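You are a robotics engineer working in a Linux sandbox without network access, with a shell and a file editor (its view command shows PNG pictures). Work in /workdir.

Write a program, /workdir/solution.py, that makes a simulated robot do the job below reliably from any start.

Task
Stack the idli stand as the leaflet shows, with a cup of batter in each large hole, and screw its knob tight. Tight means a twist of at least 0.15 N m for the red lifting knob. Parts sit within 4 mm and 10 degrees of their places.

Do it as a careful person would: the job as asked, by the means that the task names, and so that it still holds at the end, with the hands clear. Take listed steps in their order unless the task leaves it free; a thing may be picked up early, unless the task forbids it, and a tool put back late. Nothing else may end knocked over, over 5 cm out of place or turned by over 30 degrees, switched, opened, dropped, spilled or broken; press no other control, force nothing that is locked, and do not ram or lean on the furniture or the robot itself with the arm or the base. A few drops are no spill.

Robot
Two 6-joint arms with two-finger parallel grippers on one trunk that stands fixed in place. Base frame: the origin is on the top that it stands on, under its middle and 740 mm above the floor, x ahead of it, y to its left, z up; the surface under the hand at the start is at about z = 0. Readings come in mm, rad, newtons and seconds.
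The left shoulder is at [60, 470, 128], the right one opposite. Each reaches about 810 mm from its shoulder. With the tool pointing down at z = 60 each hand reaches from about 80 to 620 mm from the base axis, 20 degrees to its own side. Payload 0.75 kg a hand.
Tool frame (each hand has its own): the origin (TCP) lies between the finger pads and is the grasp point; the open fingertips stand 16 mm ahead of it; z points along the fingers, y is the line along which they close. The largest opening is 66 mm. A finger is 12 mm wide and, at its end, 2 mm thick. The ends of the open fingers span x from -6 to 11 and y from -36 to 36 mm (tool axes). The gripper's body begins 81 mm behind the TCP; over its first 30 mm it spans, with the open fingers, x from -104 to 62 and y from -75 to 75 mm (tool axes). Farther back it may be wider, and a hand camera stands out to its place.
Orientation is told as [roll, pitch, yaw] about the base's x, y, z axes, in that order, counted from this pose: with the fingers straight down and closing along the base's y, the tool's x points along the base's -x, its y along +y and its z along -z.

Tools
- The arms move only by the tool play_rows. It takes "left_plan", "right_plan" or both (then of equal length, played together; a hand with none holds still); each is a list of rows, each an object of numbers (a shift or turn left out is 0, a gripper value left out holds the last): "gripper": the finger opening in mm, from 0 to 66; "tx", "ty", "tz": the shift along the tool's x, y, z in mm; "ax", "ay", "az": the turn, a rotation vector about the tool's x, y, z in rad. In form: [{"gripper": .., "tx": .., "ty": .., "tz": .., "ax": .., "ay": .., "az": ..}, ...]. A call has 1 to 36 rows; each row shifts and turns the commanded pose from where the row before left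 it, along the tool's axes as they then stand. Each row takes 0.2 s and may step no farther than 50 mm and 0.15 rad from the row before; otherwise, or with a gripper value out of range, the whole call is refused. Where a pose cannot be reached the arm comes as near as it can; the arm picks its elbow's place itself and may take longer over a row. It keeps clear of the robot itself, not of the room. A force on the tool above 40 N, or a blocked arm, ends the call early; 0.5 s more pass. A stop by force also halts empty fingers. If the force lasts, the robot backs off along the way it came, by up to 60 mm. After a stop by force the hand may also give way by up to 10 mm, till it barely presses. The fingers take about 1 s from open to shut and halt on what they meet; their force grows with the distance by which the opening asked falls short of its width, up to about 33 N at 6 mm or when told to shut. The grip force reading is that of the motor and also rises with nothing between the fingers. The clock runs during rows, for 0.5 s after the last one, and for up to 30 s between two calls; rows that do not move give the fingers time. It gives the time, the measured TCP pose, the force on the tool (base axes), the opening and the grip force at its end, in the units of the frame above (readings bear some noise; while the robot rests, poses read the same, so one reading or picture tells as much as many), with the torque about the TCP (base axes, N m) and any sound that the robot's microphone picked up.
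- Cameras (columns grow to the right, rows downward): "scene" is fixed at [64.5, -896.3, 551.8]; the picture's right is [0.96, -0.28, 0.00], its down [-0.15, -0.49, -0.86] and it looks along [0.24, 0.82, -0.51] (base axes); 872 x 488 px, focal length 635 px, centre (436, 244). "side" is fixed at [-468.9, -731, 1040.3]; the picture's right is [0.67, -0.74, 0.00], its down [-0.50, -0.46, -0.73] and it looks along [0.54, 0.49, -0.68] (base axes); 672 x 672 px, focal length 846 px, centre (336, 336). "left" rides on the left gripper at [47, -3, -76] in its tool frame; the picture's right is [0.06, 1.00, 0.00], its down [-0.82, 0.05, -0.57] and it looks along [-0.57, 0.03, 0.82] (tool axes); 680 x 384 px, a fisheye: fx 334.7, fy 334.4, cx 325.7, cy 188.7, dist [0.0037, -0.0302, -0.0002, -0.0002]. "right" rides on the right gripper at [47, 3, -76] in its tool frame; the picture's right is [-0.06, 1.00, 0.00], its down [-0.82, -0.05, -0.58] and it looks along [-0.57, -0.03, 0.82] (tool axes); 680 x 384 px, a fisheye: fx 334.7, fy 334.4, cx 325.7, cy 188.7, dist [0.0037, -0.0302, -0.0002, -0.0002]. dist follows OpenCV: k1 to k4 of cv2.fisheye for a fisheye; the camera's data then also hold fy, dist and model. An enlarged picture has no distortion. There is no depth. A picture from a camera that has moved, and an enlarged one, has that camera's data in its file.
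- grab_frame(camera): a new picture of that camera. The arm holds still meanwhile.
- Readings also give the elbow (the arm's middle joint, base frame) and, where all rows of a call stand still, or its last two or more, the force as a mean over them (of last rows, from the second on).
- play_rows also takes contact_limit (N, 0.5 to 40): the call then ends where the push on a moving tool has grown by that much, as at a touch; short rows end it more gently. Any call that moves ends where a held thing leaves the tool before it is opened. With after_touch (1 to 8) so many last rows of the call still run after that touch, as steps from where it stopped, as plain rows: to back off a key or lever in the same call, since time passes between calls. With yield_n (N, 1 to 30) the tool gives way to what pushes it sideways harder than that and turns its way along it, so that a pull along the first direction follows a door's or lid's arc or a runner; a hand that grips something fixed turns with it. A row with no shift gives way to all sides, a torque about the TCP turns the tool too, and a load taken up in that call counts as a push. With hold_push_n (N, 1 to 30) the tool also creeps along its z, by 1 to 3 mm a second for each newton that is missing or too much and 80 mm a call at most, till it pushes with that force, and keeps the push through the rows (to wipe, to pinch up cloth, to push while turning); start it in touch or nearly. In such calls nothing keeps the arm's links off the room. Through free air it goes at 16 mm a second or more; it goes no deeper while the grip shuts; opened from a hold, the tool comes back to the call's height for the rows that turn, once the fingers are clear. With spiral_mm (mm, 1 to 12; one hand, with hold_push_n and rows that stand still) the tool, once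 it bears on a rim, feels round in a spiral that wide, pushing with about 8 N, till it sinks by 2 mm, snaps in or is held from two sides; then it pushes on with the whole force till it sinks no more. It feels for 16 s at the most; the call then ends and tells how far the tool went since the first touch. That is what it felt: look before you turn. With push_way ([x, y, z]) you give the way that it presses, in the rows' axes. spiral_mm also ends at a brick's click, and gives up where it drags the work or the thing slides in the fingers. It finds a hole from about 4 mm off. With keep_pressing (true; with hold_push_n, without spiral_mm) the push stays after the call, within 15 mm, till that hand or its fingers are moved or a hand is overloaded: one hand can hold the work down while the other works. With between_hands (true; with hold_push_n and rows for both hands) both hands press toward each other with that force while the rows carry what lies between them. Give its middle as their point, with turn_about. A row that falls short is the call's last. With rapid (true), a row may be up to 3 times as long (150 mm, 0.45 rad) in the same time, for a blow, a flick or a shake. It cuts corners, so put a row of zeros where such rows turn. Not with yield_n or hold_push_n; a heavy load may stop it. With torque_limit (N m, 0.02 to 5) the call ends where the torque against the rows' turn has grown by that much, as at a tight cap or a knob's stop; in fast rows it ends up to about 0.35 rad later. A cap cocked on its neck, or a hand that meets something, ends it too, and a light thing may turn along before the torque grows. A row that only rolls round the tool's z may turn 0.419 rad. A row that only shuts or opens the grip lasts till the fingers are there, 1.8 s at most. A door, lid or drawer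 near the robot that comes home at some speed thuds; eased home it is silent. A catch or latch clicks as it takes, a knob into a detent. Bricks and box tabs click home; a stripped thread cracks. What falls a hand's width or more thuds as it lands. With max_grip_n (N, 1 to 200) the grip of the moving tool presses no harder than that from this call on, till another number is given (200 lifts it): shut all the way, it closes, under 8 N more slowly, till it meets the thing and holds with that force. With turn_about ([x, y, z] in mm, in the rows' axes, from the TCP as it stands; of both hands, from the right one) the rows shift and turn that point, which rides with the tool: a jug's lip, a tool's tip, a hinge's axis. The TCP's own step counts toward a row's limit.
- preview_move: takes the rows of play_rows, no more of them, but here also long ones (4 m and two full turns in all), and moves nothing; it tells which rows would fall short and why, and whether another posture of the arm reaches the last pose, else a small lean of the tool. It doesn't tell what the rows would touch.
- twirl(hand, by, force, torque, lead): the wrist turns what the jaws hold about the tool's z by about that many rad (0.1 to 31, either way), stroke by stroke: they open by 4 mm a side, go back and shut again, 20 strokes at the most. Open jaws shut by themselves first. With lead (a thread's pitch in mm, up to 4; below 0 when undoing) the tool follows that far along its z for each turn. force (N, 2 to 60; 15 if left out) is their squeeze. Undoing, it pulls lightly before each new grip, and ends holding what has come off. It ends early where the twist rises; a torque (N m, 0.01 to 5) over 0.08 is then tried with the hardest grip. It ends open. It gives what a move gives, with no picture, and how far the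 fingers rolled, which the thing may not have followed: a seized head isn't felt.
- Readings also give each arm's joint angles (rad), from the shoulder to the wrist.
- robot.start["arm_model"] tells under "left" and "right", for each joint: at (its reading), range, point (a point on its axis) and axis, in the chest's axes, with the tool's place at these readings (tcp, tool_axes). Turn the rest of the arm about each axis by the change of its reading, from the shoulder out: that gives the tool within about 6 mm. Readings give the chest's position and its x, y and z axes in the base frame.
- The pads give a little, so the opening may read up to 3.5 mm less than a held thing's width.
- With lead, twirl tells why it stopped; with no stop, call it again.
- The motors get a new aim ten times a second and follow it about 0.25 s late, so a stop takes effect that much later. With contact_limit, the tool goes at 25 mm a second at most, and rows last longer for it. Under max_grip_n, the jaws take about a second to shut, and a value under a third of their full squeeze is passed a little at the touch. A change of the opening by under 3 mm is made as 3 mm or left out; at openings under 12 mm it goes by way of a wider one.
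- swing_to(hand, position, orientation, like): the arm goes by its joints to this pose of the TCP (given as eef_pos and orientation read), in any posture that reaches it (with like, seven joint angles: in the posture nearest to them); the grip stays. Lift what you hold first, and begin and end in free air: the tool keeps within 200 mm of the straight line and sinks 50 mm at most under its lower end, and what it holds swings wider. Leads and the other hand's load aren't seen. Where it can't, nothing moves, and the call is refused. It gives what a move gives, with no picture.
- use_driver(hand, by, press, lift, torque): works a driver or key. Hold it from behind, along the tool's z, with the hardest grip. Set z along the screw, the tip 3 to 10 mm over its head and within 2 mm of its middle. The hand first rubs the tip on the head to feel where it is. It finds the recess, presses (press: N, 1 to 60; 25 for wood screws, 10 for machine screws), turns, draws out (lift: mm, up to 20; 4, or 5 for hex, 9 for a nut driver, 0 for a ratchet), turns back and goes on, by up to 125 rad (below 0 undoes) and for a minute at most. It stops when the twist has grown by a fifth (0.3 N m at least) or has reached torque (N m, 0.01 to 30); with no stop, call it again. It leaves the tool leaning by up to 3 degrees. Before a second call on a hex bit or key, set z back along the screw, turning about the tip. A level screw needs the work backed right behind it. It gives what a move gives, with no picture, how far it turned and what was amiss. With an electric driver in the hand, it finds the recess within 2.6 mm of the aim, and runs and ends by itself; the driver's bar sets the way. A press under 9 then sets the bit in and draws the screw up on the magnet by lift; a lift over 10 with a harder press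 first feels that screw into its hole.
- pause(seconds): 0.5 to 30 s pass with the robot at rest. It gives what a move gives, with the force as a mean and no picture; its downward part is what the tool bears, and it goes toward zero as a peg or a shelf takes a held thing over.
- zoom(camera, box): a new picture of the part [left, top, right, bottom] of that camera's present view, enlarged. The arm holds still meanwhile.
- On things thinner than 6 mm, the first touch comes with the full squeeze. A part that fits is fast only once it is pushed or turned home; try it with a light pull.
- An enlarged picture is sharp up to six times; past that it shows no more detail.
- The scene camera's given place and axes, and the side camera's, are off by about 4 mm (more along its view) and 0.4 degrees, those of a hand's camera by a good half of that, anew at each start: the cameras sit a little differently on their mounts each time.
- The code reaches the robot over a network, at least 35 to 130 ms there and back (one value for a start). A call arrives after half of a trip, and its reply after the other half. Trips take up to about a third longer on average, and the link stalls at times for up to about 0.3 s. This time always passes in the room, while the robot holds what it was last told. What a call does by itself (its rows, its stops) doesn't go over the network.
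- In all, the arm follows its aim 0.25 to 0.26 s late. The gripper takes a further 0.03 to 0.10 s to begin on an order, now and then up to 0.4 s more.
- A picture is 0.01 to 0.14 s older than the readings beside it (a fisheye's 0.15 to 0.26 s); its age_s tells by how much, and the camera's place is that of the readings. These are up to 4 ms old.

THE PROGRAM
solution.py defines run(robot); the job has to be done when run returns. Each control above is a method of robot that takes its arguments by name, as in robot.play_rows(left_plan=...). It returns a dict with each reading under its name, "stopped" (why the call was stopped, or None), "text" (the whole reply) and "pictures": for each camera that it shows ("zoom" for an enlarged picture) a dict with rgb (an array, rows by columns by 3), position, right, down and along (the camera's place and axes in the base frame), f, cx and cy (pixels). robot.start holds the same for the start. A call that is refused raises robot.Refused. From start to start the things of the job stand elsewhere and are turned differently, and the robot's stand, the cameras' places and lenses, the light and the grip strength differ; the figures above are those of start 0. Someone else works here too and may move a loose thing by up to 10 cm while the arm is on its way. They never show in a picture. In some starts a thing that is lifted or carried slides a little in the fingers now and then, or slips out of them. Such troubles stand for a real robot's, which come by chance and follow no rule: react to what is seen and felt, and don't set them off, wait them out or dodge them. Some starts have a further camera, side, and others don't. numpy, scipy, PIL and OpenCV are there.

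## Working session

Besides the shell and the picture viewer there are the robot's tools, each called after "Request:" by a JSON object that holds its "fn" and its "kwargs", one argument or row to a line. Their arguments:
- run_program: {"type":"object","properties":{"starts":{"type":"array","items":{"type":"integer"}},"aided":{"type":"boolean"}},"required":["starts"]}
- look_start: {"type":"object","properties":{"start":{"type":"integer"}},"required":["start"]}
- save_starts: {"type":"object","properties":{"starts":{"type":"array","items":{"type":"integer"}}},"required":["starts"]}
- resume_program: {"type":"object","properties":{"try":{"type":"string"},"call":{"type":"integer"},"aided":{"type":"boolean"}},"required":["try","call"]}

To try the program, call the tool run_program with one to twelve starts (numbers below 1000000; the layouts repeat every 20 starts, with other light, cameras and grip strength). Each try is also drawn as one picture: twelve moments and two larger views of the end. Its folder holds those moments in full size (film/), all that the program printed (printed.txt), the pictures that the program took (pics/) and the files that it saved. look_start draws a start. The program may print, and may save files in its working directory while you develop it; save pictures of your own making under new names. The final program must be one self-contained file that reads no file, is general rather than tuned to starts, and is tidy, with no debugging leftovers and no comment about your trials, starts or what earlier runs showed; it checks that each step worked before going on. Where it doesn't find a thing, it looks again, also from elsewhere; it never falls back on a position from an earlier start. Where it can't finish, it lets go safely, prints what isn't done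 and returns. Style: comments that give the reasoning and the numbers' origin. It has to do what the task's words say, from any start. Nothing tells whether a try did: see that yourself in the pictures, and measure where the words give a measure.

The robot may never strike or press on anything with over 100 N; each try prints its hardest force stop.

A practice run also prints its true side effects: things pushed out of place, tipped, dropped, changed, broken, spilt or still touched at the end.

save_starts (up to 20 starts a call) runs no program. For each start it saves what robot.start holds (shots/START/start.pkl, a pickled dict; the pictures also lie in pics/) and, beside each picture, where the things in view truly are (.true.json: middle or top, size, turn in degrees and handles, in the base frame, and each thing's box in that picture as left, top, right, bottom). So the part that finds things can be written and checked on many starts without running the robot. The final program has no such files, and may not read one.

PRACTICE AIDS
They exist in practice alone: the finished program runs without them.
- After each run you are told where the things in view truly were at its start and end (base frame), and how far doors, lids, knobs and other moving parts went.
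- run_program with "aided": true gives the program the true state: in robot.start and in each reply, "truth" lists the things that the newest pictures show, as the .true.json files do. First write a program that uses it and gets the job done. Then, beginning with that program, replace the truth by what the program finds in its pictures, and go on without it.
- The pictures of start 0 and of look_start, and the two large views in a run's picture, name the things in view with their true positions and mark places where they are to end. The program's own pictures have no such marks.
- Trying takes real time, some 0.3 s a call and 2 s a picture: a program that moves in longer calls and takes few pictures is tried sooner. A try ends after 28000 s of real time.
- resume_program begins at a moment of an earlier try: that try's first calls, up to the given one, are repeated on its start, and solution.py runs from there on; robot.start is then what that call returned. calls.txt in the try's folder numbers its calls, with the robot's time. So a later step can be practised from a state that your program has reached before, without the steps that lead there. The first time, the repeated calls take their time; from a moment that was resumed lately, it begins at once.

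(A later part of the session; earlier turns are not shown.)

```bash
cd /workdir; cat dev/parts.py
```

```text
# ---------------------------------------------------------------- the parts

# Sizes were measured in calibrated pictures. Each part's frame lies in the middle of its top face
# (a plate's in that of its sheet).
TRAY_FLOOR = 4.0
HOLES = 36.06 * np.array([(1, 1, 0), (-1, 1, 0), (-1, -1, 0), (1, -1, 0)], float)
SHEET, HUB_RADIUS, HUB_TOP = 3.0, 10.0, 14.0
TIER = 44.0                    # sheet, hub and spacer
SHOULDER, TIP = 128.0, 140.0   # over the base's sheet: where the square post ends, and the stud
STAND_SHEET = 24.0             # over the table
CUP_BAND = 12.3                # the straight part of a cup, which stays above its plate
BATTER = 6.0                   # under a cup's rim


def silhouette(skin, eye):
    """The edge of a convex body as seen from eye."""
    across = np.linalg.svd(eye[None])[2][1:].T

    def flat(points):
        return (points - eye) @ across / ((eye - points) @ unit(eye))[:, None]

    hull = skin[cv2.convexHull(100 * flat(skin).astype(np.float32), returnPoints=False)[:, 0]]
    hull = np.vstack([hull, hull[:1]])
    length = np.r_[0, np.cumsum(np.linalg.norm(np.diff(flat(hull), axis=0), axis=1))]
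    points = np.stack([np.interp(np.linspace(0, length[-1], 129), length, column) for column in hull.T], 1)
    return np.c_[points[1::2], unit(points[2::2] - points[:-1:2])]


class Kind:
    """A round part: its size, its outline as a camera sees it, and its colour."""

    spread = np.array([6, 6, 0.05, 0.001, 0.001, 0.001])  # too small to tell height and tilt from afar
    close_reach, close_turns = 1.2, (0.0,)                # what a close fit seeks: mm, and turns
    least_match = 0.6                                     # true parts match over 0.65, empty places under 0.45
    crown = 0.0                                           # how far it stands up over its frame
    fallen = None                                         # the same part on its side, if it can rest so
    own = np.eye(4)                                       # the upright kind's frame in this one's

    def __init__(self, name, height, profile, bore=0.0, tint=None, rest=None):
        """profile lists radius and depth of the walls from the top down, as far as they make sharp edges."""
        self.name, self.height, self.bore, self.tint, self.upright = name, height, bore, tint, self
        self.radius, self.walls = np.max(profile, 0)
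        # From close by, walls do tell them.
        self.close_spread = np.array([3, 3, 3, 0.03, 0.03, 0.001]) if self.walls else self.spread
        self.rest = TRAY_FLOOR + height if rest is None else rest  # the frame's height on a tray
        self.top = np.vstack([ring(profile[0][0], 0, 48)] + ([ring(bore, 0, 16)] if bore else []))
        self.skin = np.vstack([ring(radius, -depth, 48)[:, :3] for radius, depth in profile])
        self.tinted = np.vstack([ring((self.radius + bore) / 2, -share * self.walls, 8)[:, :3]
                                 for share in (0, 0.3, 0.6, 0.9)])
        self.solid = Solid.drum(self.radius, -height, 0)

    def outline(self, eye):
        """The edges seen from eye: the silhouette, the bore, and what shows of the bore's lower end."""
        if not self.walls:
            return self.top
        lower = ring(self.bore, -self.height, 32)
        on_top = eye[:2] + (lower[:, :2] - eye[:2]) * eye[2] / (eye[2] + self.height)
        return np.vstack([silhouette(self.skin, eye), self.top[48:], lower[np.linalg.norm(on_top, axis=1) < self.bore - 0.3]])

    def patches(self, picture, z, centre, half, radius):
        """The middles of patches of the part's colour and of about this radius, the strongest first."""
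        grain = max(0.7, radius / 10)
        image, valid, places = picture.from_above(z, centre, half + 2 * radius, grain)
        tint = self.tint(image ** 2 / 255).astype(np.float32)

        def mean(width):
            weight = cv2.GaussianBlur(valid.astype(np.float32), (0, 0), width / grain)
            return cv2.GaussianBlur(tint * valid, (0, 0), width / grain) / (weight + 1e-6)

        score = (mean(0.5 * radius) - mean(1.2 * radius)) * valid
        peaks = (score >= cv2.dilate(score, np.ones((int(2 * radius / grain) | 1,) * 2, np.uint8))) & (score > 0.1)
        return [places[cell] for cell in sorted(zip(*np.nonzero(peaks)), key=lambda cell: -score[cell])]

    def candidates(self, picture, z, centre, half):
        """Rough poses: patches of the part's colour and size, or edges like its top's."""
        if self.tint is None:
            return picture.matches(self.top, z, centre, half, self.radius / 10, least=0.2)[:30]
        # Seen at a slant, the strongest colour may lie anywhere from a wall's foot to its top.
        eye = picture.camera[:3, 3]
        return [level_pose(np.r_[(eye + (middle - eye) * (eye[2] - z + depth) / (eye[2] - middle[2]))[:2], z])
                for middle in self.patches(picture, z - self.walls / 2, centre, half, self.radius)
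                for depth in np.unique(self.walls * np.array([0.15, 0.5, 0.85]))][:30]

    def has_colour(self, picture, frame, solids=()):
        if self.tint is None:
            return True
        colours, shown = picture.colours(carry(frame, self.tinted), solids)
        return shown.sum() >= 8 and np.median(self.tint(colours[shown])) > 0.35

    def sight(self, picture, guess, solids=()):
        """The part as seen from close by, if it is within about 5 mm of the guessed pose."""
        guess = picture.seek(self.outline, guess, 5, self.close_turns, solids)
        seen = picture.fit(self.outline, guess, self.close_spread, self.close_reach, solids)
        dbg('  sight', self.name, seen and (round(seen.match, 2), round(seen.cover, 2), bool(self.has_colour(picture, seen.in_base, solids))))
        if seen is None or seen.match < self.least_match:
            return None
        # Gloss can take a part's colour away, so that is asked for only where the edges leave doubt.
        return seen if seen.match > 0.7 or self.has_colour(picture, seen.in_base, solids) else None

    @property
    def rests(self):
        """The heights that its frame can have: as it is laid out, on a tray, or on the bare table."""
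        return sorted({self.rest, TRAY_FLOOR + self.height, self.height})

    def sight_resting(self, picture, guess):
        """A loose part's pose from close by. Its apparent size and the colour round it tell what it rests on."""
        ground, shown = picture.colours(ring(self.radius + 9, 0, 24, guess[:2, 3])[:, :3])
        on_table = 2 * np.count_nonzero(is_green(ground) & shown) < np.count_nonzero(shown)
        eye, fits = picture.camera[:3, 3], []
        for z in self.rests:
            seen = self.sight(picture, shifted(guess, (guess[:3, 3] - eye) * (z - guess[2, 3]) / (guess[2, 3] - eye[2])))
            if seen:
                merit = seen.match - 0.1 * abs(seen.in_base[2, 3] - z) + 0.25 * ((z == self.height) == on_table)
                fits.append((merit, level_pose(seen.at_height(z), yaw_of(seen.in_base))))
        return max(fits, key=lambda fit: fit[0])[1] if fits else None

    def find(self, picture, z, centre, half):
        """Sightings of such parts standing at height z within half of centre, the best first."""
        eye, found = picture.camera[:3, 3], []
        for guess in self.candidates(picture, z, centre, half):
            # At more than 50 degrees from the vertical, parts hide each other and the trays glare.
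            if unit(eye - guess[:3, 3])[2] < 0.64 or not self.has_colour(picture, guess):
                continue
            seen = picture.fit(self.outline, guess, self.spread, self.radius ** 0.45)
            if seen and seen.match > 0.7 and seen.cover > 0.45 and self.has_colour(picture, seen.in_base):
                found.append(seen)
        found.sort(key=lambda seen: -seen.cover * seen.match)
        return [seen for index, seen in enumerate(found)
                if all(np.linalg.norm(seen.frame[:3, 3] - other.frame[:3, 3]) > self.radius for other in found[:index])]


class FallenKind(Kind):
    """A part that lies on its side. Its frame is level and lies on the part's axis, so deep under
    its top that the fingers hold it well there; x points to where the top has gone."""

    spread = close_spread = np.array([6, 6, 0.05, 0.001, 0.001, 0.3])
    close_turns, least_match = np.arange(0, 360, 10) * DEG, 0.5

    def __init__(self, upright, tilt, depth, profiles):
        """profiles lists the part's convex pieces; tilt is in degrees."""
        self.upright, self.tilt, upright.fallen = upright, tilt, self
        self.name, self.radius, self.tint = 'fallen ' + upright.name, upright.radius, upright.tint
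        self.own = pose(axes=rotation([0, tilt * DEG, 0])) @ pose(UP * depth)
        self.skins = [carry(self.own, np.vstack([ring(radius, -below, 48)[:, :3] for radius, below in profile]))
                      for profile in profiles]
        self.pieces, skin = [Solid(skin[::2]) for skin in self.skins], np.vstack(self.skins)
        self.height, self.crown, self.solid = -skin[:, 2].min(), skin[:, 2].max(), Solid(skin[::3])
        self.rest, self.tinted = TRAY_FLOOR + self.height, carry(self.own, upright.tinted)

    def outline(self, eye):
        edges = [silhouette(skin, eye) for skin in self.skins]
        for own, other in itertools.permutations(range(len(edges)), 2):
            behind = eye + 2 * (edges[own][:, :3] - eye)
            edges[own] = edges[own][~self.pieces[other].hides(eye, behind, 0)]
        return np.vstack(edges)

    def candidates(self, picture, z, centre, half):
        radius = min(self.radius, 16)  # less than all of a fallen cup's batter shows
        return [picture.seek(self.outline, level_pose(middle), 0.7 * radius, self.close_turns[::2])
                for middle in self.patches(picture, z, centre, half, radius)[:16]]


class FallenCupKind(FallenKind):
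    """It rests on its band and its foot, 63 degrees from upright; the batter stays in it."""

    def __init__(self):
        super().__init__(CUP, 63, BATTER, [[(28.5, 0), (28, CUP_BAND)], [(25.5, CUP_BAND), (18.6, CUP.height)]])
        self.tinted = carry(self.own, np.vstack([ring(radius, -BATTER, 8, (14, 0))[:, :3] for radius in (4, 8)]))

    def outline(self, eye):
        """The walls mirror the tray; the near side of the rim and the far side of the batter stand out best."""
        inside = carry(inverse(self.own), eye)
        edges = np.vstack([ring(28.3, 0, 64), ring(27.5, -BATTER, 64)])
        edges = edges[(edges[:, :2] @ inside[:2] > 0) == (edges[:, 2] == 0)][:64 * (inside[2] > 0)]
        return np.vstack([super().outline(eye), np.c_[carry(self.own, edges[:, :3]), edges[:, 3:] @ self.own[:3, :3].T]])


def is_green(rgb):
    """The trays are; the wood and the steel are not."""
    return rgb[..., 1] > rgb[..., 0] + 4


def paleness(rgb):
    """Batter is bright in all three colours; trays, wood and shaded steel are not."""
    return np.clip((rgb.min(-1) - 70) / 80, 0, 1)


def blackness(rgb):
    return np.clip((105 - rgb.max(-1)) / 60, 0, 1)


def redness(rgb):
    """The knob has over twice as much red as green; the wood has at most 1.6 times."""
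    return np.clip(rgb[..., 0] / (rgb[..., 1] + 10) - 1.3, 0, 1)


class PlateKind(Kind):
    spread = np.array([20, 20, 15, 0.08, 0.08, 0.1])  # its outline tells its whole pose
    close_reach, close_turns = 3.0, np.arange(-8, 9, 2) * DEG
    crown = HUB_TOP

    def __init__(self):
        super().__init__('plate', SHEET, [(88.0, 0)])
        self.close_spread = np.array([3, 3, 3, 0.06, 0.06, 0.06])
        small = [ring(2.8, 0, 10, np.array(way) * radius)
                 for way in ((1, 0), (0, 1), (-1, 0), (0, -1)) for radius in (56, 70)]
        self.top = np.vstack([ring(25.4, 0, 48, hole) for hole in HOLES] + small + [ring(self.radius, 2, 96)])

    def candidates(self, picture, z, centre, half):
        return picture.matches(self.top, z, centre, half, 2.0, np.arange(0, 90, 6) * DEG, 0.12)[:4]


class CupKind(Kind):
    close_reach, least_match = 0.8, 0.42  # often only one of the rim's two edges shows

    def __init__(self):
        super().__init__('cup', 30.0, [(28.8, 0)], tint=paleness)  # its walls mirror what is round them
        self.close_spread = np.array([3, 3, 3, 0.001, 0.001, 0.001])
        self.rim = np.vstack([ring(29.25, 0, 48), ring(27.8, 0, 48)])

    def outline(self, eye):
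        """From close by both edges of the rim show, now one more and now the other."""
        return self.rim if np.linalg.norm(eye) < 150 else self.top


def post_outline(eye):
    """The stud's chamfered tip, which is the frame's origin, and the top of the square below it."""
    corners = [(3.9 * x, 3.9 * y, SHOULDER - TIP - 0.3) for x, y in ((1, 1), (-1, 1), (-1, -1), (1, -1))]
    square = np.vstack([line(corners[index - 1], corners[index], 12) for index in range(4)])
    return np.vstack([ring(2.1, 0, 20), ring(3.0, -1.6, 24), square[~STUD.hides(eye, square[:, :3], 0.2)]])


STUD = Solid.drum(3.0, SHOULDER - TIP, -1.0)
PLATE, CUP = PlateKind(), CupKind()
SPACER = Kind('spacer', 27.0, [(9.8, 0), (9.8, 27)], 6.2, blackness)
WASHER = Kind('washer', 2.0, [(13.0, 0)], 3.6, rest=14.0)  # it lies on a pedestal
KNOB = Kind('knob', 21.0, [(14.2, 0), (15.0, 11), (13.7, 17.5)], tint=redness)
FALLEN_CUP = FallenCupKind()
FALLEN_SPACER = FallenKind(SPACER, 90, 13.5, [[(9.8, 0), (9.8, 27)]])
FALLEN_KNOB = FallenKind(KNOB, 90, 9, [[(14.2, 0), (15.0, 11), (13.7, 17.5)], [(8, 17.5), (8, 21)]])
```

```bash
cd /workdir; cat dev/scene.py
```

```text
# ---------------------------------------------------------------- what is where

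HUB = Solid.drum(HUB_RADIUS, 0, HUB_TOP)
POST = Solid.drum(5.7, -TIP, 0)  # from its tip down, as wide as the square's diagonal
TIERS = Solid.drum(PLATE.radius, -2 * TIER - STAND_SHEET, 0)  # from the uppermost sheet down
# Someone may move a loose part at any time, so the hands travel above the tallest everywhere.
CLUTTER_TOP = CUP.rest
CLUTTER = Solid.box((-500, 1200), (-1000, 1000), (-50, CLUTTER_TOP))
# The robot's own body: the trunk's foot, its pole that leans back by 19.5 degrees (with the 15 mm
# that the robot keeps from it), and the arms' feet under the shoulders.
ROBOT_BODY = [Solid.drum(55, 0, 60), Solid.drum(48, 0, 120),
              Solid.drum(34, 100, 600).at(pose([40, 0, 0], rotation([0, -19.5 * DEG, 0]))),
              *(Solid.drum(90, 0, 140).at(pose([60, y, 0])) for y in (470, -470))]


class Part:
    """A part and its pose: in the base frame, in its plate's when stacked, in the tool's when held."""

    def __init__(self, kind, frame):
        self.kind, self.frame = kind, frame

    @property
    def point(self):
        return self.frame[:3, 3].copy()

    def solids(self, parent=np.eye(4)):
        return [solid.at(parent @ self.frame) for solid in [self.kind.solid] + [HUB] * (self.kind is PLATE)]


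class Stand:
    """The stand as far as it is stacked."""

    def __init__(self, base):
        self.plate = base                   # the sheet of the uppermost plate
        self.tip = shifted(base, UP * TIP)  # the post's tip, turned as its square is
        self.parts = []                     # what sits on the uppermost plate

    def on_axis(self, z):
        return np.r_[self.tip[:2, 3], z]

    def turn_to_post(self, yaw):
        return wrap(yaw_of(self.tip) - yaw, np.pi / 2)

    @property
    def has_play(self):
        """The base is one with the post. A plate's 9 mm hole lets it turn by 8 degrees and tip by 3.2."""
        return self.plate[2, 3] > STAND_SHEET + 1

    def tipped(self, parts):
        """The uppermost plate's pose under these parts: it tips toward an uneven load."""
        load = sum((np.cross(UP, part.point) for part in parts), np.zeros(3))
        tip = 3.2 * DEG * unit(load) * (self.has_play and np.linalg.norm(load) > 1)
        return level_pose(self.plate[:3, 3], yaw_of(self.plate)) @ pose(axes=rotation(tip))

    def set_plate(self, frame):
        self.plate = frame
        play = 8 * DEG * self.has_play
        yaw = yaw_of(frame) + np.clip(self.turn_to_post(yaw_of(frame)), -play, play)
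        self.tip = level_pose([*frame[:2, 3], self.tip[2, 3]], yaw)

    def set_tip(self, frame):
        self.tip = frame
        self.plate = pose(self.on_axis(self.plate[2, 3]), self.plate[:3, :3])

    def outline(self, eye):
        """The uppermost plate's edges, and the rims of the cups that cover its holes."""
        return np.vstack([PLATE.top] + [CUP.outline(eye - part.point) + np.r_[part.point, 0, 0, 0]
                                        for part in self.parts if part.kind is CUP])

    def solids(self, without=()):
        """The parts are set a little low, so that none hides its own rim."""
        parts = [solid for part in self.parts for solid in part.solids(shifted(self.plate, -0.5 * UP))]
        return parts + [solid.at(frame) for solid, frame in ((HUB, self.plate), (TIERS, self.plate), (POST, self.tip))
                        if solid not in without]


def shortest_way(poses, is_open, verdicts):
    """Which poses lead best from the first to the second, if any do.

    A leg is checked only once it lies on the shortest way that is left; verdicts keeps the results.
    """
    places = np.array([[*tool[:2, 3], 1.5 * tool[2, 3], *(60 * tool[:2, 1])] for tool in poses])
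    lengths = 40 + np.linalg.norm(places[:, None] - places, axis=2)  # each stop costs as much as 40 mm
    for leg, verdict in verdicts.items():
        lengths[leg] *= verdict  # a length of 0 means no leg
    for _ in range(1500):
        total, previous = dijkstra(lengths, indices=0, return_predecessors=True)
        if np.isinf(total[1]):
            break
        order = [1]
        while order[0] != 0:
            order.insert(0, previous[order[0]])
        for leg in zip(order, order[1:]):
            if leg not in verdicts:
                verdicts[leg] = verdicts[leg[::-1]] = is_open(poses[leg[0]], poses[leg[1]])
            if not verdicts[leg]:
                lengths[leg] = lengths[leg[::-1]] = 0
                break
        else:
            return order[1:]
    return None


class Scene:
    """The things on the table as last seen, and how the hands get round them."""

    def __init__(self, arms):
        self.arms, self.loose, self.stand = arms, [], None
        self.held = dict.fromkeys(arms)
        self.laid_out = []  # the parts as they first stood on the trays
        self.chance = np.random.default_rng(0)
        # Until the parts are found: everything lower than the post, with 25 mm for the arms' errors.
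        self.unknown = [Solid.box((120, 700), (-700, 700), (0, STAND_SHEET + TIP + 25))]
        self.fence_off_leaflet(470, 0)

    def fence_off_leaflet(self, foot_x, middle_y):
        """The leaflet stands behind the parts; it is under 400 mm wide and leans back by over 15 degrees."""
        self.leaflet = Solid([(x + 0.27 * z, middle_y + y, z)
                              for x in (foot_x, foot_x + 200) for y in (-220, 220) for z in (0, 330)])

    def vacant_places(self, kind, near):
        """The three nearest points on the trays from which a part of about this size, or a larger one, has gone."""
        places = [np.r_[gone.point[:2], TRAY_FLOOR] for gone in self.laid_out if gone.kind.radius > kind.radius - 6
                  and all(level_distance(gone.point, part.point) > kind.radius + part.kind.radius for part in self.loose)]
        return sorted(places, key=lambda place: level_distance(place, near))[:3]

    def load(self, arm):
        """What the hand holds, as solids in the tool frame."""
        return self.held[arm].solids() if self.held[arm] else []

    def things(self, without=()):
        solids = [solid for part in self.loose if part not in without for solid in part.solids()]
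        return solids + (self.stand.solids(without) if self.stand else [])

    def obstacles(self, arm, without=()):
        others = [solid.at(other.tool) for other in self.arms if other is not arm
                  for solid in HAND_BODY + fingers(other.gap) + self.load(other)]
        fixed = self.unknown + ROBOT_BODY + [self.leaflet] + [CLUTTER] * (CLUTTER not in without)
        return self.things(without) + others + fixed

    @staticmethod
    def clearance(tool, hand, obstacles):
        """The least distance between solids that ride on the tool and the obstacles."""
        corners = carry(tool, np.vstack([solid.corners for solid in hand]))
        distances = [solid.distance(corners).min() for solid in obstacles]
        near = [solid.corners for solid, distance in zip(obstacles, distances) if distance < 110]
        if near:
            points = carry(inverse(tool), np.vstack(near))
            distances += [solid.distance(points).min() for solid in hand]
        return min(distances)

    def best_poses(self, arm, options, without=(), room=2.0):
        """Of (cost, poses) options, the poses that the arm reaches with the most room to spare."""
        hand, obstacles, rated = HAND_BODY + fingers(WIDE_OPEN), self.obstacles(arm, without), []
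        for cost, poses in options:
            if all(arm.is_easy(tool) for tool in poses):
                stretch, twist = np.max([arm.strain(tool) for tool in poses], 0)
                free = min(self.clearance(tool, hand, obstacles) for tool in poses)
                # In mm of room: more than 15 gains nothing; the ends of the arm's ranges cost a little.
                strain = max(stretch - 560, 0) / 8 + max(twist / DEG - 140, 0) / 6
                rated.append((cost + strain - min(free, 15), free, poses))
        for _, free, poses in sorted(rated, key=lambda option: option[0]):
            if free > room and all(arm.reach(tool) is not None for tool in poses):
                return poses
        raise Cramped(f'the {arm.name} hand has no room or reach')

    def route(self, arm, goal):
        """The shortest clear way to goal, by poses above and round its two ends."""
        hand, obstacles = HAND_BODY + fingers(arm.gap) + self.load(arm), self.obstacles(arm)
        ends = [arm.tool, goal]
        # The way keeps 12 mm from everything, except that it may narrow toward an end that is closer.
        margins = [min(self.clearance(tool, hand, obstacles) - 1.5, 12) for tool in ends]

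        def is_clear(tool):
            aside = [np.linalg.norm(difference(end, tool) * [1, 1, 0, 100, 100, 100]) for end in ends]
            wanted = min(12, *(margin + 0.1 * distance for margin, distance in zip(margins, aside)))
            return arm.strain(tool)[0] < 599.5 and self.clearance(tool, hand, obstacles) >= wanted

        def is_open(first, second):
            at, span = arm.way(first, second), difference(second, first)
            shares = np.linspace(0, 1, 3 + int(np.linalg.norm(span[:3]) / 10 + np.linalg.norm(span[3:]) / 0.07))
            return all(is_clear(at(share)) for offset in (2, 0, 3, 1) for share in shares[1:-1][offset::4])

        if is_open(*ends):
            return [goal]
        # Plain lifts, with or without a turn, mostly do; else ever more poses are drawn at random.
        steps = [np.r_[UP * z, UP * turn * DEG] for z in (15, 30, 50, 80, 120, 170) for turn in (0, 30, -30)]
        for radius, z in ((35, 0), (25, 30), (80, 0), (80, 40), (150, 0), (150, 90)):
            steps += [np.r_[shift, 0, 0, 0] for shift in ring(radius, z, 10)[:, :3]]
        nodes, verdicts = list(ends), {}
        for _ in range(3):
            nodes += [tool for tool in (nudged(end, step) for end in ends for step in steps)
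                      if is_clear(tool) and arm.is_easy(tool)]
            order = shortest_way(nodes, is_open, verdicts)
            if order:
                return [nodes[index] for index in order]
            steps = self.chance.normal([0, 0, 70, 0, 0, 0], [45, 45, 45, 0, 0, 0.5], (100, 6))
        raise Setback(f'the {arm.name} hand finds no clear way to {goal[:3, 3].round()}')

    def lift(self, arm, z):
        """If the fingers or their load are lower than z: straight up, to 6 mm above it."""
        lowest = min(carry(arm.tool, solid.corners)[:, 2].min() for solid in fingers(arm.gap) + self.load(arm))
        if lowest < z:
            arm.line_to(shifted(arm.tool, UP * (z + 6 - lowest)), 10)

    def travel(self, arm, goal):
        self.lift(arm, CLUTTER_TOP + 5)
        for tool in self.route(arm, goal):
            arm.line_to(tool, 20 if self.held[arm] else 35)

    def park(self, arm):
        """Out of the other hand's way, high over the arm's own tray; what it holds stays level."""
        point = np.array([arm.shoulder[0] + 190, 0.9 * arm.shoulder[1], 240])
        axes = rotation(-UP * heading(arm.tool)) @ arm.tool[:3, :3] if self.held[arm] else FINGERS_DOWN
        if np.linalg.norm(arm.tool[:3, 3] - point) > 60:
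            self.travel(arm, pose(point, axes))

    def viewpoint(self, arm, point, distance, turns, leans):
        """A pose from which the camera sees point in the band of its picture that the fingers leave free."""
        sight = np.array([-np.sin(18 * DEG), 0, np.cos(18 * DEG)])
        bearing = np.arctan2(*(point - arm.shoulder)[1::-1])
        options = []
        for rank, (lean, turn) in enumerate(itertools.product(leans, turns)):
            axes = tool_axes(bearing + turn * DEG, lean * DEG)
            options.append((20 * rank, [pose(point - axes @ (distance * sight + arm.mount[:3, 3]), axes)]))
        try:
            return self.best_poses(arm, options, room=12)[0]
        except Cramped:
            return None
```

```bash
cd /workdir; sed -n 1,300p dev/job.py
```

```text
# ---------------------------------------------------------------- the job

LOOKING_DOWN = -29  # degrees of lean at which the camera stands right above the fingertips
# How a part is held: how far under its frame the fingertips go, its width there, and the force in N.
Grip = collections.namedtuple('Grip', 'depth width force')
GRIPS = {CUP: Grip(9, 58, 18), SPACER: Grip(10, 20, 20), PLATE: Grip(-3, 20, 30), WASHER: Grip(5.5, 26, 28),
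         KNOB: Grip(15, 30, 25),
         FALLEN_CUP: Grip(6, 57, 18), FALLEN_SPACER: Grip(4, 20, 20), FALLEN_KNOB: Grip(5, 30, 25)}
HEADINGS = np.arange(0, 360, 6) * DEG
LEANS = (-40, LOOKING_DOWN, -15, 0, 23, 34, 50)  # past these the hand's body would come down to the trays
STROKE = 4.75  # of the hand's 6.1 rad of roll; the rest is for its zero's error and for tightening
KNOB_SET_ON = TIP - 2 * TIER + KNOB.height - 5  # over the top plate, after a first turn on the stud
TRIES = 12


def grip_pose(point, yaw, lean):
    """The tool pose (lean in degrees) that puts the fingers' lowest corner at point; upright, the tool's axis."""
    axes = tool_axes(yaw, lean * DEG)
    return pose(point - axes @ [np.interp(lean, (-29, 0, 29), (-3, 0, 8)), 0, 16], axes)


def lean_of(tool):
    return np.degrees(np.arcsin(-tool[2, 0]))


def backed_off(tool, distance):
    """The tool shifted level, so that its camera sees past the held part what was under it."""
    return shifted(tool, -distance * unit(tool[:3, 0] * [1, 1, 0]))


class Job:
    """The left hand does the cups, the right one all that goes on the post."""

    def __init__(self, robot):
        self.left, self.right = self.arms = [Arm(robot, name) for name in ('left', 'right')]
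        self.scene = Scene(self.arms)
        self.survey = Survey(self.scene)
        self.let_go_at = None   # where a part left the fingers, as long as it is not known where it went
        self.idle_twists = []   # the torque readings while the knob ran free

    def other(self, arm):
        return self.right if arm is self.left else self.left

    # ------------------------------------------------------------ holding things

    @staticmethod
    def has_width(arm, width):
        """The pads give, so the opening reads up to 3.5 mm less than what they hold."""
        return -4.5 < arm.gap - width < 2.5

    def fetch(self, arm, kind, lean, plate_heading=None):
        """Pick up the loose part of this kind that is nearest to the stand, unless one is in hand."""
        scene, survey = self.scene, self.survey
        for _ in range(4):  # a fallen part may have to be moved, then righted, then taken
            if scene.held[arm]:
                return scene.held[arm]
            if all(survey.is_doubtful(part) for part in scene.loose if part.kind.upright is kind):
                survey.search(arm, kind)
            part = min((part for part in scene.loose if part.kind.upright is kind), default=None,
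                       key=lambda part: (survey.is_doubtful(part), level_distance(part.point, scene.stand.tip[:3, 3])))
            if part is None:
                raise Stuck(f'no {kind.name} is left to be found')
            try:
                if part.kind is kind:
                    with contextlib.suppress(Cramped):
                        self.pick(arm, part, lean, plate_heading)
                if scene.held[arm] is None:
                    self.rescue(arm, part)
            except Setback:
                survey.misses.append(Part(part.kind, part.frame))
                raise
        raise Setback(f'the {kind.name} could not be taken as it is needed')

    def pick(self, arm, part, lean, plate_heading):
        """Take an upright part. It may be moved until the last moment, so it gets a second look."""
        kind, depth = part.kind, GRIPS[part.kind].depth

        def amiss(yaw):
            """A plate should come to the post with the hand turned as planned."""
            return 0 if plate_heading is None else wrap(yaw - yaw_of(part.frame) - plate_heading, np.pi / 2)

        def at(z):
            return grip_pose(part.point + UP * z, yaw, lean)

        yaw, _ = self.hover(arm, part, depth, [(20 * abs(amiss(yaw)), yaw, lean) for yaw in HEADINGS])
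        self.sight_part(arm, part)
        lies_flat = kind is WASHER and part.point[2] < WASHER.rest - 5
        if lies_flat:  # off its pedestal, only nearly upright fingers that touch the ground get at it
            depth = WASHER.height + 0.5
            yaw, lean = self.hover(arm, part, depth, [(abs(lean), yaw, lean) for yaw in HEADINGS for lean in (0, -10, -20)])
        arm.land(at(kind.crown + 4))
        self.sight_part(arm, part)
        if lies_flat:  # as they shut they drag the tray, so their way is kept short
            arm.grip(GRIPS[kind].width + 9)
        if np.hypot(*arm.miss(at(0))[:2]) > 2.5:
            arm.line_to(at(kind.crown + 11), 8)
            arm.land(at(kind.crown + 4))
        self.take(arm, part, at(-depth))

    def rescue(self, arm, part):
        """Take a part that lies on its side, or in a tight spot, as room allows, and put it back on its tray."""
        kind, depth = part.kind, GRIPS[part.kind].depth
        self.hover(arm, part, 0, [(abs(lean - LOOKING_DOWN) / 3, yaw, lean) for yaw in HEADINGS for lean in LEANS[:4]])
        self.sight_part(arm, part)
        if kind is kind.upright:
            stances = [(abs(lean) / 10, yaw, lean) for yaw in HEADINGS for lean in LEANS[:-2]]
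        else:  # across its axis, and best so that leaning the hand over sets it upright
            stances = [(60 * (not LEANS[0] <= lean + way * kind.tilt <= LEANS[-1]), yaw_of(part.frame) + turn, lean)
                       for way, turn in ((1, 0), (-1, np.pi)) for lean in LEANS]
        yaw, lean = self.hover(arm, part, depth, stances)
        dbg('rescue', np.degrees(yaw), lean)
        arm.land(grip_pose(part.point + UP * (kind.crown + 4), yaw, lean))
        self.take(arm, part, grip_pose(part.point - UP * depth, yaw, lean))
        self.put_back(arm)

    def hover(self, arm, part, depth, stances):
        """Go above a part, in that of the stances (cost, yaw, lean) which has most room for the grip."""
        kind = part.kind
        heights = (max(CLUTTER_TOP - part.point[2], kind.crown) + 14, -depth,
                   CLUTTER_TOP + 14 - part.point[2] + kind.height - depth)  # before, during and after it
        options = [(cost + abs(wrap(yaw - heading(arm.tool))), [grip_pose(part.point + UP * z, yaw, lean) for z in heights])
                   for cost, yaw, lean in stances]
        tool = self.scene.best_poses(arm, options, [part, CLUTTER])[0]
        self.scene.travel(arm, tool)
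        return heading(tool), lean_of(tool)

    def sight_part(self, arm, part):
        """Correct a loose part's place from right above it. If it has gone, look for it."""
        frame = part.kind.sight_resting(arm.look(), part.frame)
        dbg(part.kind.name, 'seen', frame is not None and (difference(frame, part.frame) * [1, 1, 1, 57, 57, 57])[[0, 1, 2, 5]].round(1))
        if frame is None:
            self.scene.loose.remove(part)
            self.survey.search(arm, part.kind.upright, part.point)
            raise Setback(f'the {part.kind.name} was no longer where it had been seen')
        part.frame = frame

    def take(self, arm, part, goal):
        """From right above goal: go down to it, grip the part and lift it."""
        scene, kind, grip = self.scene, part.kind, GRIPS[part.kind]
        arm.line_to(shifted(arm.tool, -UP * arm.miss(goal)[2]), 6, touching=True)
        dbg('reached', arm.miss(goal))
        if arm.miss(goal)[2] > 4:
            raise Setback(f'the fingers do not get down to the {kind.name}')
        arm.grip(0, grip.force)
        dbg('gap', arm.gap, arm.reply[arm.name + '_grasp_force'], arm.miss(goal))
        if not self.has_width(arm, grip.width):
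            raise Setback(f'the fingers shut to {arm.gap:.0f} mm instead of on the {kind.name}')
        scene.loose.remove(part)
        self.survey.misses += [part] * (2 if kind is WASHER else 0)  # its bare pedestal looks like it
        scene.held[arm] = Part(kind, inverse(arm.tool) @ part.frame)
        scene.lift(arm, CLUTTER_TOP + 8)
        self.check_grip(arm)

    def check_grip(self, arm):
        kind = self.scene.held[arm].kind
        if arm.gap < GRIPS[kind].width - 8:
            raise Setback(f'the {kind.name} slipped out of the fingers')

    def measure_held(self, picture):
        """The fingers shift a part as they shut, and it may slide on the way."""
        held = self.scene.held[picture.arm]
        for slide in (0, 6):
            seen = held.kind.sight(picture, shifted(picture.tool @ held.frame, -UP * slide))
            dbg('held', slide, picture.arm.gap, seen and (difference(seen.in_base, picture.tool @ held.frame) * [1, 1, 1, 57, 57, 57]).round(1))
            if seen:
                held.frame = seen.in_tool
                return

    def release(self, arm):
        self.let_go_at = carry(arm.tool, self.scene.held[arm].point)
        self.scene.held[arm] = None
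        arm.grip(WIDE_OPEN)

    def put_back(self, arm):
        """Set the part in hand down on a tray: upright, or else lying so that the next grip can right it."""
        scene, held, options = self.scene, self.scene.held[arm], []
        kind, frame = held.kind.upright, held.frame @ held.kind.own
        if not LEANS[0] - 8 < lean_of(inverse(frame)) < LEANS[-1] + 8:
            kind, frame = held.kind, held.frame
        next_lean = LEANS[0] if kind is not kind.upright else 0 if kind is KNOB else LOOKING_DOWN
        for place, yaw in itertools.product(scene.vacant_places(kind, arm.tool[:3, 3]), HEADINGS):
            goal = level_pose(place + UP * kind.height, yaw) @ inverse(frame)
            next_grip = grip_pose(place + UP * (kind.height - GRIPS[kind].depth), yaw, next_lean)
            options.append((np.linalg.norm(difference(goal, arm.tool) * [0.02, 0.02, 0, 0, 0, 1]),
                            [shifted(goal, UP * (CLUTTER_TOP + 12)), goal, next_grip]))
        above, goal = scene.best_poses(arm, options, [CLUTTER])[:2]
        scene.travel(arm, above)
        self.check_grip(arm)
        arm.line_to(goal, 6, touching=True)
        dbg('put back', kind.name, arm.miss(goal), goal[:3, 3], np.degrees(heading(goal)), lean_of(goal))
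        scene.loose.append(Part(kind, goal @ frame))
        scene.held[arm] = None
        arm.grip(WIDE_OPEN)
        arm.line_to(shifted(arm.tool, UP * 30), 10)

    def recover(self, arm):
        """After a setback: keep a part that is still held, lifting it off the stand; else open the fingers."""
        scene, held = self.scene, self.scene.held[arm]
        if held is None:
            arm.grip(WIDE_OPEN)
            return
        arm.grip(0, GRIPS[held.kind].force)
        point = carry(arm.tool, held.point)
        off_post = level_distance(point, scene.stand.tip[:3, 3])
        if arm.gap < GRIPS[held.kind].width - 8:
            self.release(arm)
        elif held.kind is not held.kind.upright:
            self.put_back(arm)
        elif off_post < 12:
            scene.lift(arm, scene.stand.tip[2, 3] + 4)
        elif held.kind is CUP and off_post < PLATE.radius and point[2] < scene.stand.plate[2, 3] + CUP.height + 2:
            # A cup that has met the plate may be cocked in the fingers; the tray sets it upright.
            scene.lift(arm, scene.stand.plate[2, 3] + CUP_BAND + 2)
            self.put_back(arm)

    # ------------------------------------------------------------ the stand

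    def bring_stand_near(self):
        """Where the stand is laid out, no hand reaches over its post with the fingers down."""
        scene, arm = self.scene, self.right
        scene.park(self.left)
        self.survey.find_stand(arm)
        spot, base = self.survey.free_spot(), scene.stand.plate
        if level_distance(spot, base[:3, 3]) < 10:
            return
        # With its axes toward the left shoulder, no hole lies right behind the post.
        toward = np.arctan2(*(spot - self.left.shoulder)[1::-1])
        target = level_pose(spot, yaw_of(base) + np.clip(wrap(toward - yaw_of(base), np.pi / 2), -20 * DEG, 20 * DEG))
        options = []
        for quarter, lean in itertools.product(range(4), (-29, 20, 30, 40, 50, 60)):
            grip = pose(UP * 95, tool_axes(quarter * np.pi / 2, lean * DEG)) @ pose([-2, 0, -6])
            before = grip @ pose([0, 0, -45])
            options.append((abs(lean) / 10, [base @ before, base @ grip, shifted(base @ grip, UP * 20),
                                             shifted(target @ grip, UP * 20), target @ before]))
        before, grip = scene.best_poses(arm, options)[:2]
        dbg('stand grip', np.degrees(heading(grip)), lean_of(grip))
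        scene.travel(arm, before)
        if not self.survey.sight_stand(arm.look()):
            raise Setback('the stand was no longer where it had been seen')
        arm.line_to(scene.stand.plate @ inverse(base) @ grip, 12)
        arm.grip(0, 30)
        if not self.has_width(arm, 8):
            raise Setback(f'the fingers shut to {arm.gap:.0f} mm instead of on the post')
        held = inverse(arm.tool) @ scene.stand.plate
        try:
            arm.line_to(shifted(arm.tool, UP * 20), 8)
            arm.line_to(shifted(target, UP * 20) @ inverse(held), 15)
            guess = arm.tool @ held
            seen = arm.look().fit(PLATE.outline, guess, PLATE.spread, 6, Stand(guess).solids([TIERS]))
            dbg('stand in hand', seen and (round(seen.match, 2), round(seen.cover, 2), difference(seen.in_base, guess).round(2)))
            if seen and seen.match > 0.6:
                held = seen.in_tool
            arm.land(shifted(target, UP * 8) @ inverse(held), held[:3, 3], within=2.5)
        finally:  # wherever it has got to, it is set down
            here = arm.tool @ held
            scene.stand = Stand(level_pose([*here[:2, 3], STAND_SHEET], yaw_of(here)))
            arm.line_to(shifted(scene.stand.plate, -UP) @ inverse(held), 4, touching=True)
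        arm.grip(WIDE_OPEN)
        arm.line_to(arm.tool @ pose([0, 0, -45]), 15)
        self.survey.find_stand(arm)
        dbg('stand set', difference(scene.stand.plate, target))
        if level_distance(spot, scene.stand.plate[:3, 3]) > 10:
            raise Setback('the stand did not get to its place')

    def calibrate_at_stand(self):
        mark = Mark(self.scene.stand.plate[:3, 3], yaw_of(self.scene.stand.plate))
        for arm in (self.right, self.left):
            self.scene.park(self.other(arm))
            self.survey.circle_stand(arm, mark)

    def approach(self, arm, hover, sight):
        """Carry the held part to hover(), and look at it and, by sight(picture), at the stand."""
        for second_time in (False, True):
            self.scene.travel(arm, hover())
            self.check_grip(arm)
            picture = arm.look()
            self.measure_held(picture)
            if sight(picture) or second_time:
                return
            self.scene.park(arm)  # the empty hand has the freer view
            self.survey.find_stand(self.other(arm))
            self.scene.park(self.other(arm))

    def place(self, arm, kind, seat, put):
        """Bring a part to its seat (in the uppermost plate's frame) by put(seat), and see that it is there."""
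        self.scene.park(self.other(arm))
        if self.let_go_at is None:
            put(seat)
        at_stand = level_distance(self.let_go_at, self.scene.stand.tip[:3, 3]) < PLATE.radius
        seated, astray = self.inspect(arm, kind, seat) if at_stand else (False, None)
        if seated:
            self.let_go_at = None
            return
        # No part is spare: until this one turns up, the next try only looks again.
        if astray and kind is CUP:
            self.scene.loose.append(astray)
            self.let_go_at = None
        elif self.survey.search(arm, kind, self.let_go_at):
            self.let_go_at = None
```

```bash
cd /workdir; sed -n 300,600p dev/job.py
```

```text
            self.let_go_at = None
        raise Setback(f'the {kind.name} is not in its place')

    def inspect(self, arm, kind, seat):
        """Look from where the hand is, and if that does not show the part in its seat, from other sides.

        Tells whether it is seated and, if it was only seen a little beside or above its seat, where.
        """
        stand, part, astray = self.scene.stand, Part(kind, level_pose(seat)), None
        for picture in itertools.chain([arm.look()], self.survey.look_round(arm, carry(stand.plate, seat), 210)):
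            if kind is not PLATE:
                self.survey.sight_stand(picture, [part])
            guess = pose(carry(stand.plate, seat), (stand.tip if kind is PLATE else stand.plate)[:3, :3])
            seen = kind.sight(picture, guess, [POST.at(stand.tip)] * (kind is not KNOB))
            dbg('seated', seen and (difference(seen.in_base, guess) * [1, 1, 1, 57, 57, 57]).round(1), seen and round(level_distance(seen.at_height(guess[2, 3]), guess[:3, 3]), 1))
            if seen is None:
                continue
            # Heights come from apparent sizes, so they are less sure than places.
            point, high = seen.at_height(guess[2, 3]), seen.in_base[2, 3] - guess[2, 3]
            if level_distance(point, guess[:3, 3]) < 3 and -6 < high < 4 and tilt_of(seen.in_base) < 7 * DEG:
                if kind is PLATE:
                    stand.set_plate(level_pose(point, yaw_of(seen.in_base)))
                stand.parts = [] if kind is PLATE else stand.parts + [part]
                return True, None
            astray = Part(kind, level_pose(seen.in_base[:3, 3]))
        return False, astray

    # ------------------------------------------------------------ cups

    def add_cup(self):
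        """The holes are filled from the far side, so that the hand never reaches over a cup."""
        stand = self.scene.stand
        seats = [seat for seat in HOLES + UP * CUP_BAND if not any(np.allclose(seat, part.point) for part in stand.parts)]
        seat = max(seats, key=lambda seat: level_distance(carry(stand.plate, seat), self.left.shoulder))
        return lambda: self.place(self.left, CUP, seat, self.put_cup)

    def put_cup(self, seat):
        scene, stand, arm = self.scene, self.scene.stand, self.left

        def point(z):
            """A cup turns its plate as it slides in: aim it so that the plates' holes come in line."""
            turn = np.clip(stand.turn_to_post(yaw_of(stand.plate)), -2 * DEG, 2 * DEG)
            return carry(stand.plate, rotation(UP * turn) @ seat) + UP * z

        hover = CUP.height + 8  # its foot clears the other cups
        depth = GRIPS[CUP].depth
        options = [((lean - LOOKING_DOWN) / 12, [grip_pose(point(z - depth), yaw, lean) for z in (hover, 0)])
                   for yaw in HEADINGS for lean in (LOOKING_DOWN, -24, -18, -10, 0, 12)]
        tool = scene.best_poses(arm, options, [TIERS, CLUTTER])[0]
        dbg('CUP', seat[:2], lean_of(tool), np.degrees(heading(tool)))
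        held = self.fetch(arm, CUP, lean_of(tool))

        def goal(z, yaw):
            return level_pose(point(z), yaw) @ inverse(held.frame)

        options = [(0, [goal(z, yaw) for z in (hover, 0)]) for yaw in HEADINGS]
        yaw = yaw_of(scene.best_poses(arm, options, [TIERS, CLUTTER], room=0)[0] @ held.frame)
        self.approach(arm, lambda: goal(hover, yaw), self.survey.sight_stand)
        arm.land(goal(CUP.height - CUP_BAND + 4, yaw), held.point, within=1.8)
        # Its tapered foot centres it over the last 4 mm; led all the way, it could cock in the fingers.
        arm.line_to(goal(3.5, yaw), 5, touching=True)
        dbg('down', arm.miss(goal(0, yaw), held.point))
        if arm.miss(goal(0, yaw), held.point)[2] > 11:  # caught on the sheet, it stays 17 mm high
            raise Setback('the cup does not go into its hole')
        self.release(arm)
        arm.line_to(shifted(arm.tool, UP * 30), 10)

    # ------------------------------------------------------------ spacers, plates and the washer

    def add_on_post(self, kind, z):
        return lambda: self.place(self.right, kind, UP * z, functools.partial(self.thread, kind))

    def thread(self, kind, seat):
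        scene, stand, arm = self.scene, self.scene.stand, self.right
        tip, depth = stand.tip[2, 3], GRIPS[kind].depth
        over = tip + kind.height + 10
        # With the fingertips 83 mm under the post's tip, the camera comes within 10 mm of it.
        # The lowest parts slide the rest of the way by themselves.
        lowest = max(stand.plate[2, 3] + seat[2] + 1, tip - 83 + depth)
        options = [(0, [grip_pose(stand.on_axis(z - depth), yaw, LOOKING_DOWN) for z in (over + 15, lowest)]) for yaw in HEADINGS]
        planned = heading(scene.best_poses(arm, options, [POST, CLUTTER])[0])
        dbg('THREAD', kind.name, np.degrees(planned))
        held = self.fetch(arm, kind, LOOKING_DOWN, planned - yaw_of(stand.tip) if kind is PLATE else None)

        def goal(z, yaw):
            return level_pose(stand.on_axis(z), yaw + stand.turn_to_post(yaw) * (kind is PLATE)) @ inverse(held.frame)

        def aside(yaw):
            """From here the post's top is seen beside the part, or through one of a plate's holes."""
            tool = goal(over, yaw)
            if kind is not PLATE:
                return backed_off(tool, 24)
            return shifted(tool, -max(HOLES @ stand.tip[:3, :3].T, key=lambda hole: hole @ tool[:3, 0]))

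        options = [(0, [goal(over, yaw), goal(lowest, yaw), aside(yaw), backed_off(goal(over, yaw), 40)]) for yaw in HEADINGS]
        yaw = yaw_of(scene.best_poses(arm, options, [POST, CLUTTER], room=0)[0] @ held.frame)
        self.approach(arm, lambda: aside(yaw), self.survey.sight_post)
        foot = carry(held.frame, -UP * kind.height)
        # The soft arm pushes with 1 N for each mm that it lags; from about 6 N the thin washer flips.
        patience = 3.5 if kind is WASHER else 6.0

        def gets_past(level):
            """Lower the part in small steps, till it is past a level or lags behind."""
            for below in np.arange(patience - 0.5, 12, 1.5):
                tool = goal(level + kind.height - below, yaw)
                arm.line_to(tool, 2.5, touching=True)
                lag = arm.miss(tool, foot)[2]
                dbg('stage', level, below, arm.miss(tool, foot))
                if below - lag > 4 or lag > patience:
                    return below - lag > 4

        # The joints stop by chance within about 1 mm, which is all the play: so try more than once.
        for _ in range(4):
            arm.line_to(goal(over + 2, yaw), 15)
            arm.land(goal(tip + kind.height + 4, yaw), foot, within=0.8, tries=5)
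            dbg('over', arm.miss(goal(tip + kind.height + 4, yaw), foot), np.degrees(heading(arm.tool)))
            if gets_past(tip) and (kind is WASHER or gets_past(tip - TIP + SHOULDER)):
                break
            scene.lift(arm, tip + 2)
        else:
            raise Setback(f'the {kind.name} does not get onto the post')
        arm.line_to(goal(lowest, yaw), 6, touching=True)
        dbg('home', arm.miss(goal(lowest, yaw), foot))
        if arm.miss(goal(lowest, yaw), foot)[2] > 7:
            raise Setback(f'the {kind.name} does not slide down the post')
        self.release(arm)
        scene.travel(arm, backed_off(goal(over, yaw), 40))

    # ------------------------------------------------------------ the knob

    def stroke_start(self):
        """The hand's axes, upright and turned back as far as a stroke needs."""
        return tool_axes(np.arctan2(*(self.scene.stand.tip[:3, 3] - self.right.shoulder)[1::-1]) + STROKE / 2, 0)

    def add_knob(self):
        return lambda: self.place(self.right, KNOB, UP * KNOB_SET_ON, self.start_knob)

    def start_knob(self, _):
        """Feel the knob onto the stud, and give it a first turn before letting go."""
        stand, arm = self.scene.stand, self.right
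        held, axes = self.fetch(arm, KNOB, 0), self.stroke_start()

        def foot():
            return carry(held.frame, -UP * KNOB.height)

        def goal(z, offset=(0, 0)):
            return pose(stand.tip[:3, 3] + UP * z + axes @ ([*offset, 0] - foot()), axes)

        def touch(offset):
            """Where the knob's foot comes to rest under about 8 N, counted from the post's tip."""
            arm.line_to(goal(10, offset), 10)
            arm.land(goal(4, offset), foot(), within=1.0, tries=4)
            arm.line_to(goal(-9, offset), 2.5, touching=True)
            self.check_grip(arm)
            dbg('touch', np.round(offset, 1), arm.miss(goal(0), foot()), arm.reply['right_contact_force'])
            return arm.miss(goal(0), foot())

        self.approach(arm, lambda: backed_off(goal(10), 20), self.survey.sight_post)
        # The bore is hidden. A touch beside it tells the height at which the knob merely rests on
        # the stud; within 1.3 mm of the bore's middle it sinks 3 to 4 mm lower.
        heights = [touch((0, 5))[2]]
        for offset in [(0, 0), (0, 0), *ring(1.5, 0, 6)[:, :2]]:
            miss = touch(offset)
            if np.median(heights) - miss[2] > 2.3 and np.hypot(*miss[:2]) < 4.5:
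                break
            heights.append(miss[2])
        else:
            raise Setback('the knob does not go onto the stud')
        # The push that is left helps the thread to catch.
        arm.roll(STROKE, 0.14, torque_limit=0.12)
        dbg('first stroke', arm.miss(goal(0), foot()), arm.reply['stopped'], arm.reply['right_moment'])
        self.release(arm)

    def grip_knob(self):
        """Turn the open hand back, centre it on the knob and shut it."""
        scene, stand, arm, grip = self.scene, self.scene.stand, self.right, GRIPS[KNOB]
        knob = stand.parts[-1]

        def goal():
            return pose(carry(stand.plate, knob.point) + UP * (FINGERTIPS[2] - grip.depth), self.stroke_start())

        if np.linalg.norm(arm.miss(goal())) > 12:
            scene.travel(arm, goal())
        else:
            arm.roll(wrap(heading(arm.tool) - heading(goal()) + np.pi - 1) - np.pi + 1, 0.4)
        guess = stand.plate @ knob.frame
        seen = KNOB.sight(arm.look(), guess)
        dbg('knob', seen and (round(seen.match, 2), seen.in_base[:3, 3].round(1)), arm.miss(goal()))
        if seen:
            stand.set_tip(level_pose([*seen.in_base[:2, 3], stand.tip[2, 3]], yaw_of(stand.tip)))
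            knob.frame = shifted(knob.frame, UP * (seen.in_base[2, 3] - guess[2, 3]))
        miss = arm.miss(goal())
        if np.hypot(*miss[:2]) > 1.5 or abs(miss[2]) > 2.5:
            arm.line_to(shifted(goal(), UP * 6), 8)
            arm.land(goal())
        arm.grip(0, grip.force)
        if not self.has_width(arm, grip.width):
            raise Setback(f'the fingers shut to {arm.gap:.0f} mm instead of on the knob')

    def screw_knob(self):
        """Stroke by stroke till the twist rises: 8 mm of thread take ten strokes at a pitch of 1 mm."""
        arm = self.right
        for _ in range(14):
            self.grip_knob()
            if self.scene.stand.parts[-1].point[2] > KNOB_SET_ON - 1.5:  # the thread may not have caught yet
                arm.line_to(shifted(arm.tool, -3 * UP), touching=True)
            ran_free = arm.roll(STROKE, 0.14, torque_limit=0.12)
            dbg('stroke', ran_free, arm.angles[5], arm.reply['right_moment'], arm.reply['right_contact_force'], arm.gap)
            if ran_free:
                self.idle_twists.append(arm.reply['right_moment'][2])
            tight = not ran_free and self.tighten()
            arm.grip(WIDE_OPEN if tight else 46)
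            if tight:
                return
        raise Stuck('the knob does not get tight')

    def tighten(self):
        """Turn on in small steps, since a stop on torque springs back. Tells whether the twist is enough.

        The readings include the joint's friction, as seen while the knob ran free. The aim of
        0.25 N m leaves room for their noise. Pressing down keeps the stand from turning along.
        """
        arm, idle = self.right, np.median(self.idle_twists or [0.1])
        arm.line_to(shifted(arm.tool, -7 * UP), touching=True)
        twists = [0.0]
        while len(twists) < 22 and min(twists[-2:]) < 0.25:
            arm.roll(0.02, 0.02)
            twists.append(arm.reply['right_moment'][2] - idle)
        dbg('twists', idle, np.round(twists, 2), arm.angles[5], arm.reply['right_contact_force'])
        return min(twists[-2:]) > 0.19

    # ------------------------------------------------------------ the whole

    def steps(self):
        """What is to be done, in the leaflet's order: a name, the hand, and the step to try."""
        yield 'finding the parts', self.right, self.survey.first
        yield 'moving the stand into reach', self.right, self.bring_stand_near
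        yield 'calibrating at the stand', self.right, self.calibrate_at_stand
        for tier in (1, 2, 3):
            if tier > 1:
                yield f'the plate of tier {tier}', self.right, self.add_on_post(PLATE, TIER)
            for number in (1, 2, 3, 4):
                yield f'cup {number} of tier {tier}', self.left, self.add_cup()
            yield f'spacer {tier}', self.right, self.add_on_post(SPACER, HUB_TOP + SPACER.height)
        yield 'the washer', self.right, self.add_on_post(WASHER, HUB_TOP + SPACER.height + WASHER.height)
        yield 'setting the knob on', self.right, self.add_knob()
        yield 'screwing the knob tight', self.right, self.screw_knob

    def persist(self, name, arm, step):
        for tried in range(TRIES):
            try:
                if tried:
                    self.recover(arm)
                return step()
            except Setback as setback:
                print(f'Setback at {name}: {setback}')
        raise Stuck(f'it failed {TRIES} times')

    def withdraw(self, arm):
        """Put back what is in hand, and get clear."""
        if self.scene.held[arm]:
            self.put_back(arm)
        self.scene.park(arm)


def run(robot):
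    job = Job(robot)
    for name, arm, step in job.steps():
        try:
            job.persist(name, arm, step)
        except Stuck as reason:
            print(f'Not done: {name} and all that follows, as {reason}.')
            break
    else:
        print('Done: the stand is stacked and its knob is tight.')
    for arm in job.arms:
        try:
            job.persist('withdrawing', arm, functools.partial(job.withdraw, arm))
        except Stuck:
            print(f'Not done: the {arm.name} hand could not withdraw.')
```

```bash
cd /workdir; ls; ls runs 2>/dev/null | tail -15; cat dev/show.py; grep -n "robot's body" -B6 -m2 */020_start53/printed.txt | cut -c1-260
```

```text
dev
mont.py
pics
runs
shots
solution.py
start0
summ.py
019_start36
019_start37
019_start38
020_start41
020_start42
020_start44
020_start51
020_start52
020_start53
020_start54
020_start55
020_start56
020_start57
020_start58
020_start59
import sys; sys.path.insert(0,'/workdir/dev'); import rd,numpy as np
np.set_printoptions(suppress=True,linewidth=200,precision=2)
run=sys.argv[1]; a=int(sys.argv[2]) if len(sys.argv)>2 else 0; b=int(sys.argv[3]) if len(sys.argv)>3 else 1e9; mv=len(sys.argv)>4
for n,t,o in rd.load('/workdir/runs/'+run,False):
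    if n!='note':
        if a<=o['n']<=b and o.get('stopped'): print(o['n'],'STOP',o['stopped'])
        continue
    if t=='print' and a<=o[0]<=b: print(o[0],o[1].replace('array','').replace('np.float64','').replace('  ',' ').replace('  ',' '))
    if t=='follow' and mv and a<=o['n']<=b: print('   ',o['n'],o['who'][-1],o['miss'][:3],np.degrees(o['miss'][3:]),'dq',((o['goal']-o['q0'])*1e3).round().astype(int),'miss',((o['q']-o['goal'])*1e3).round(1))
```

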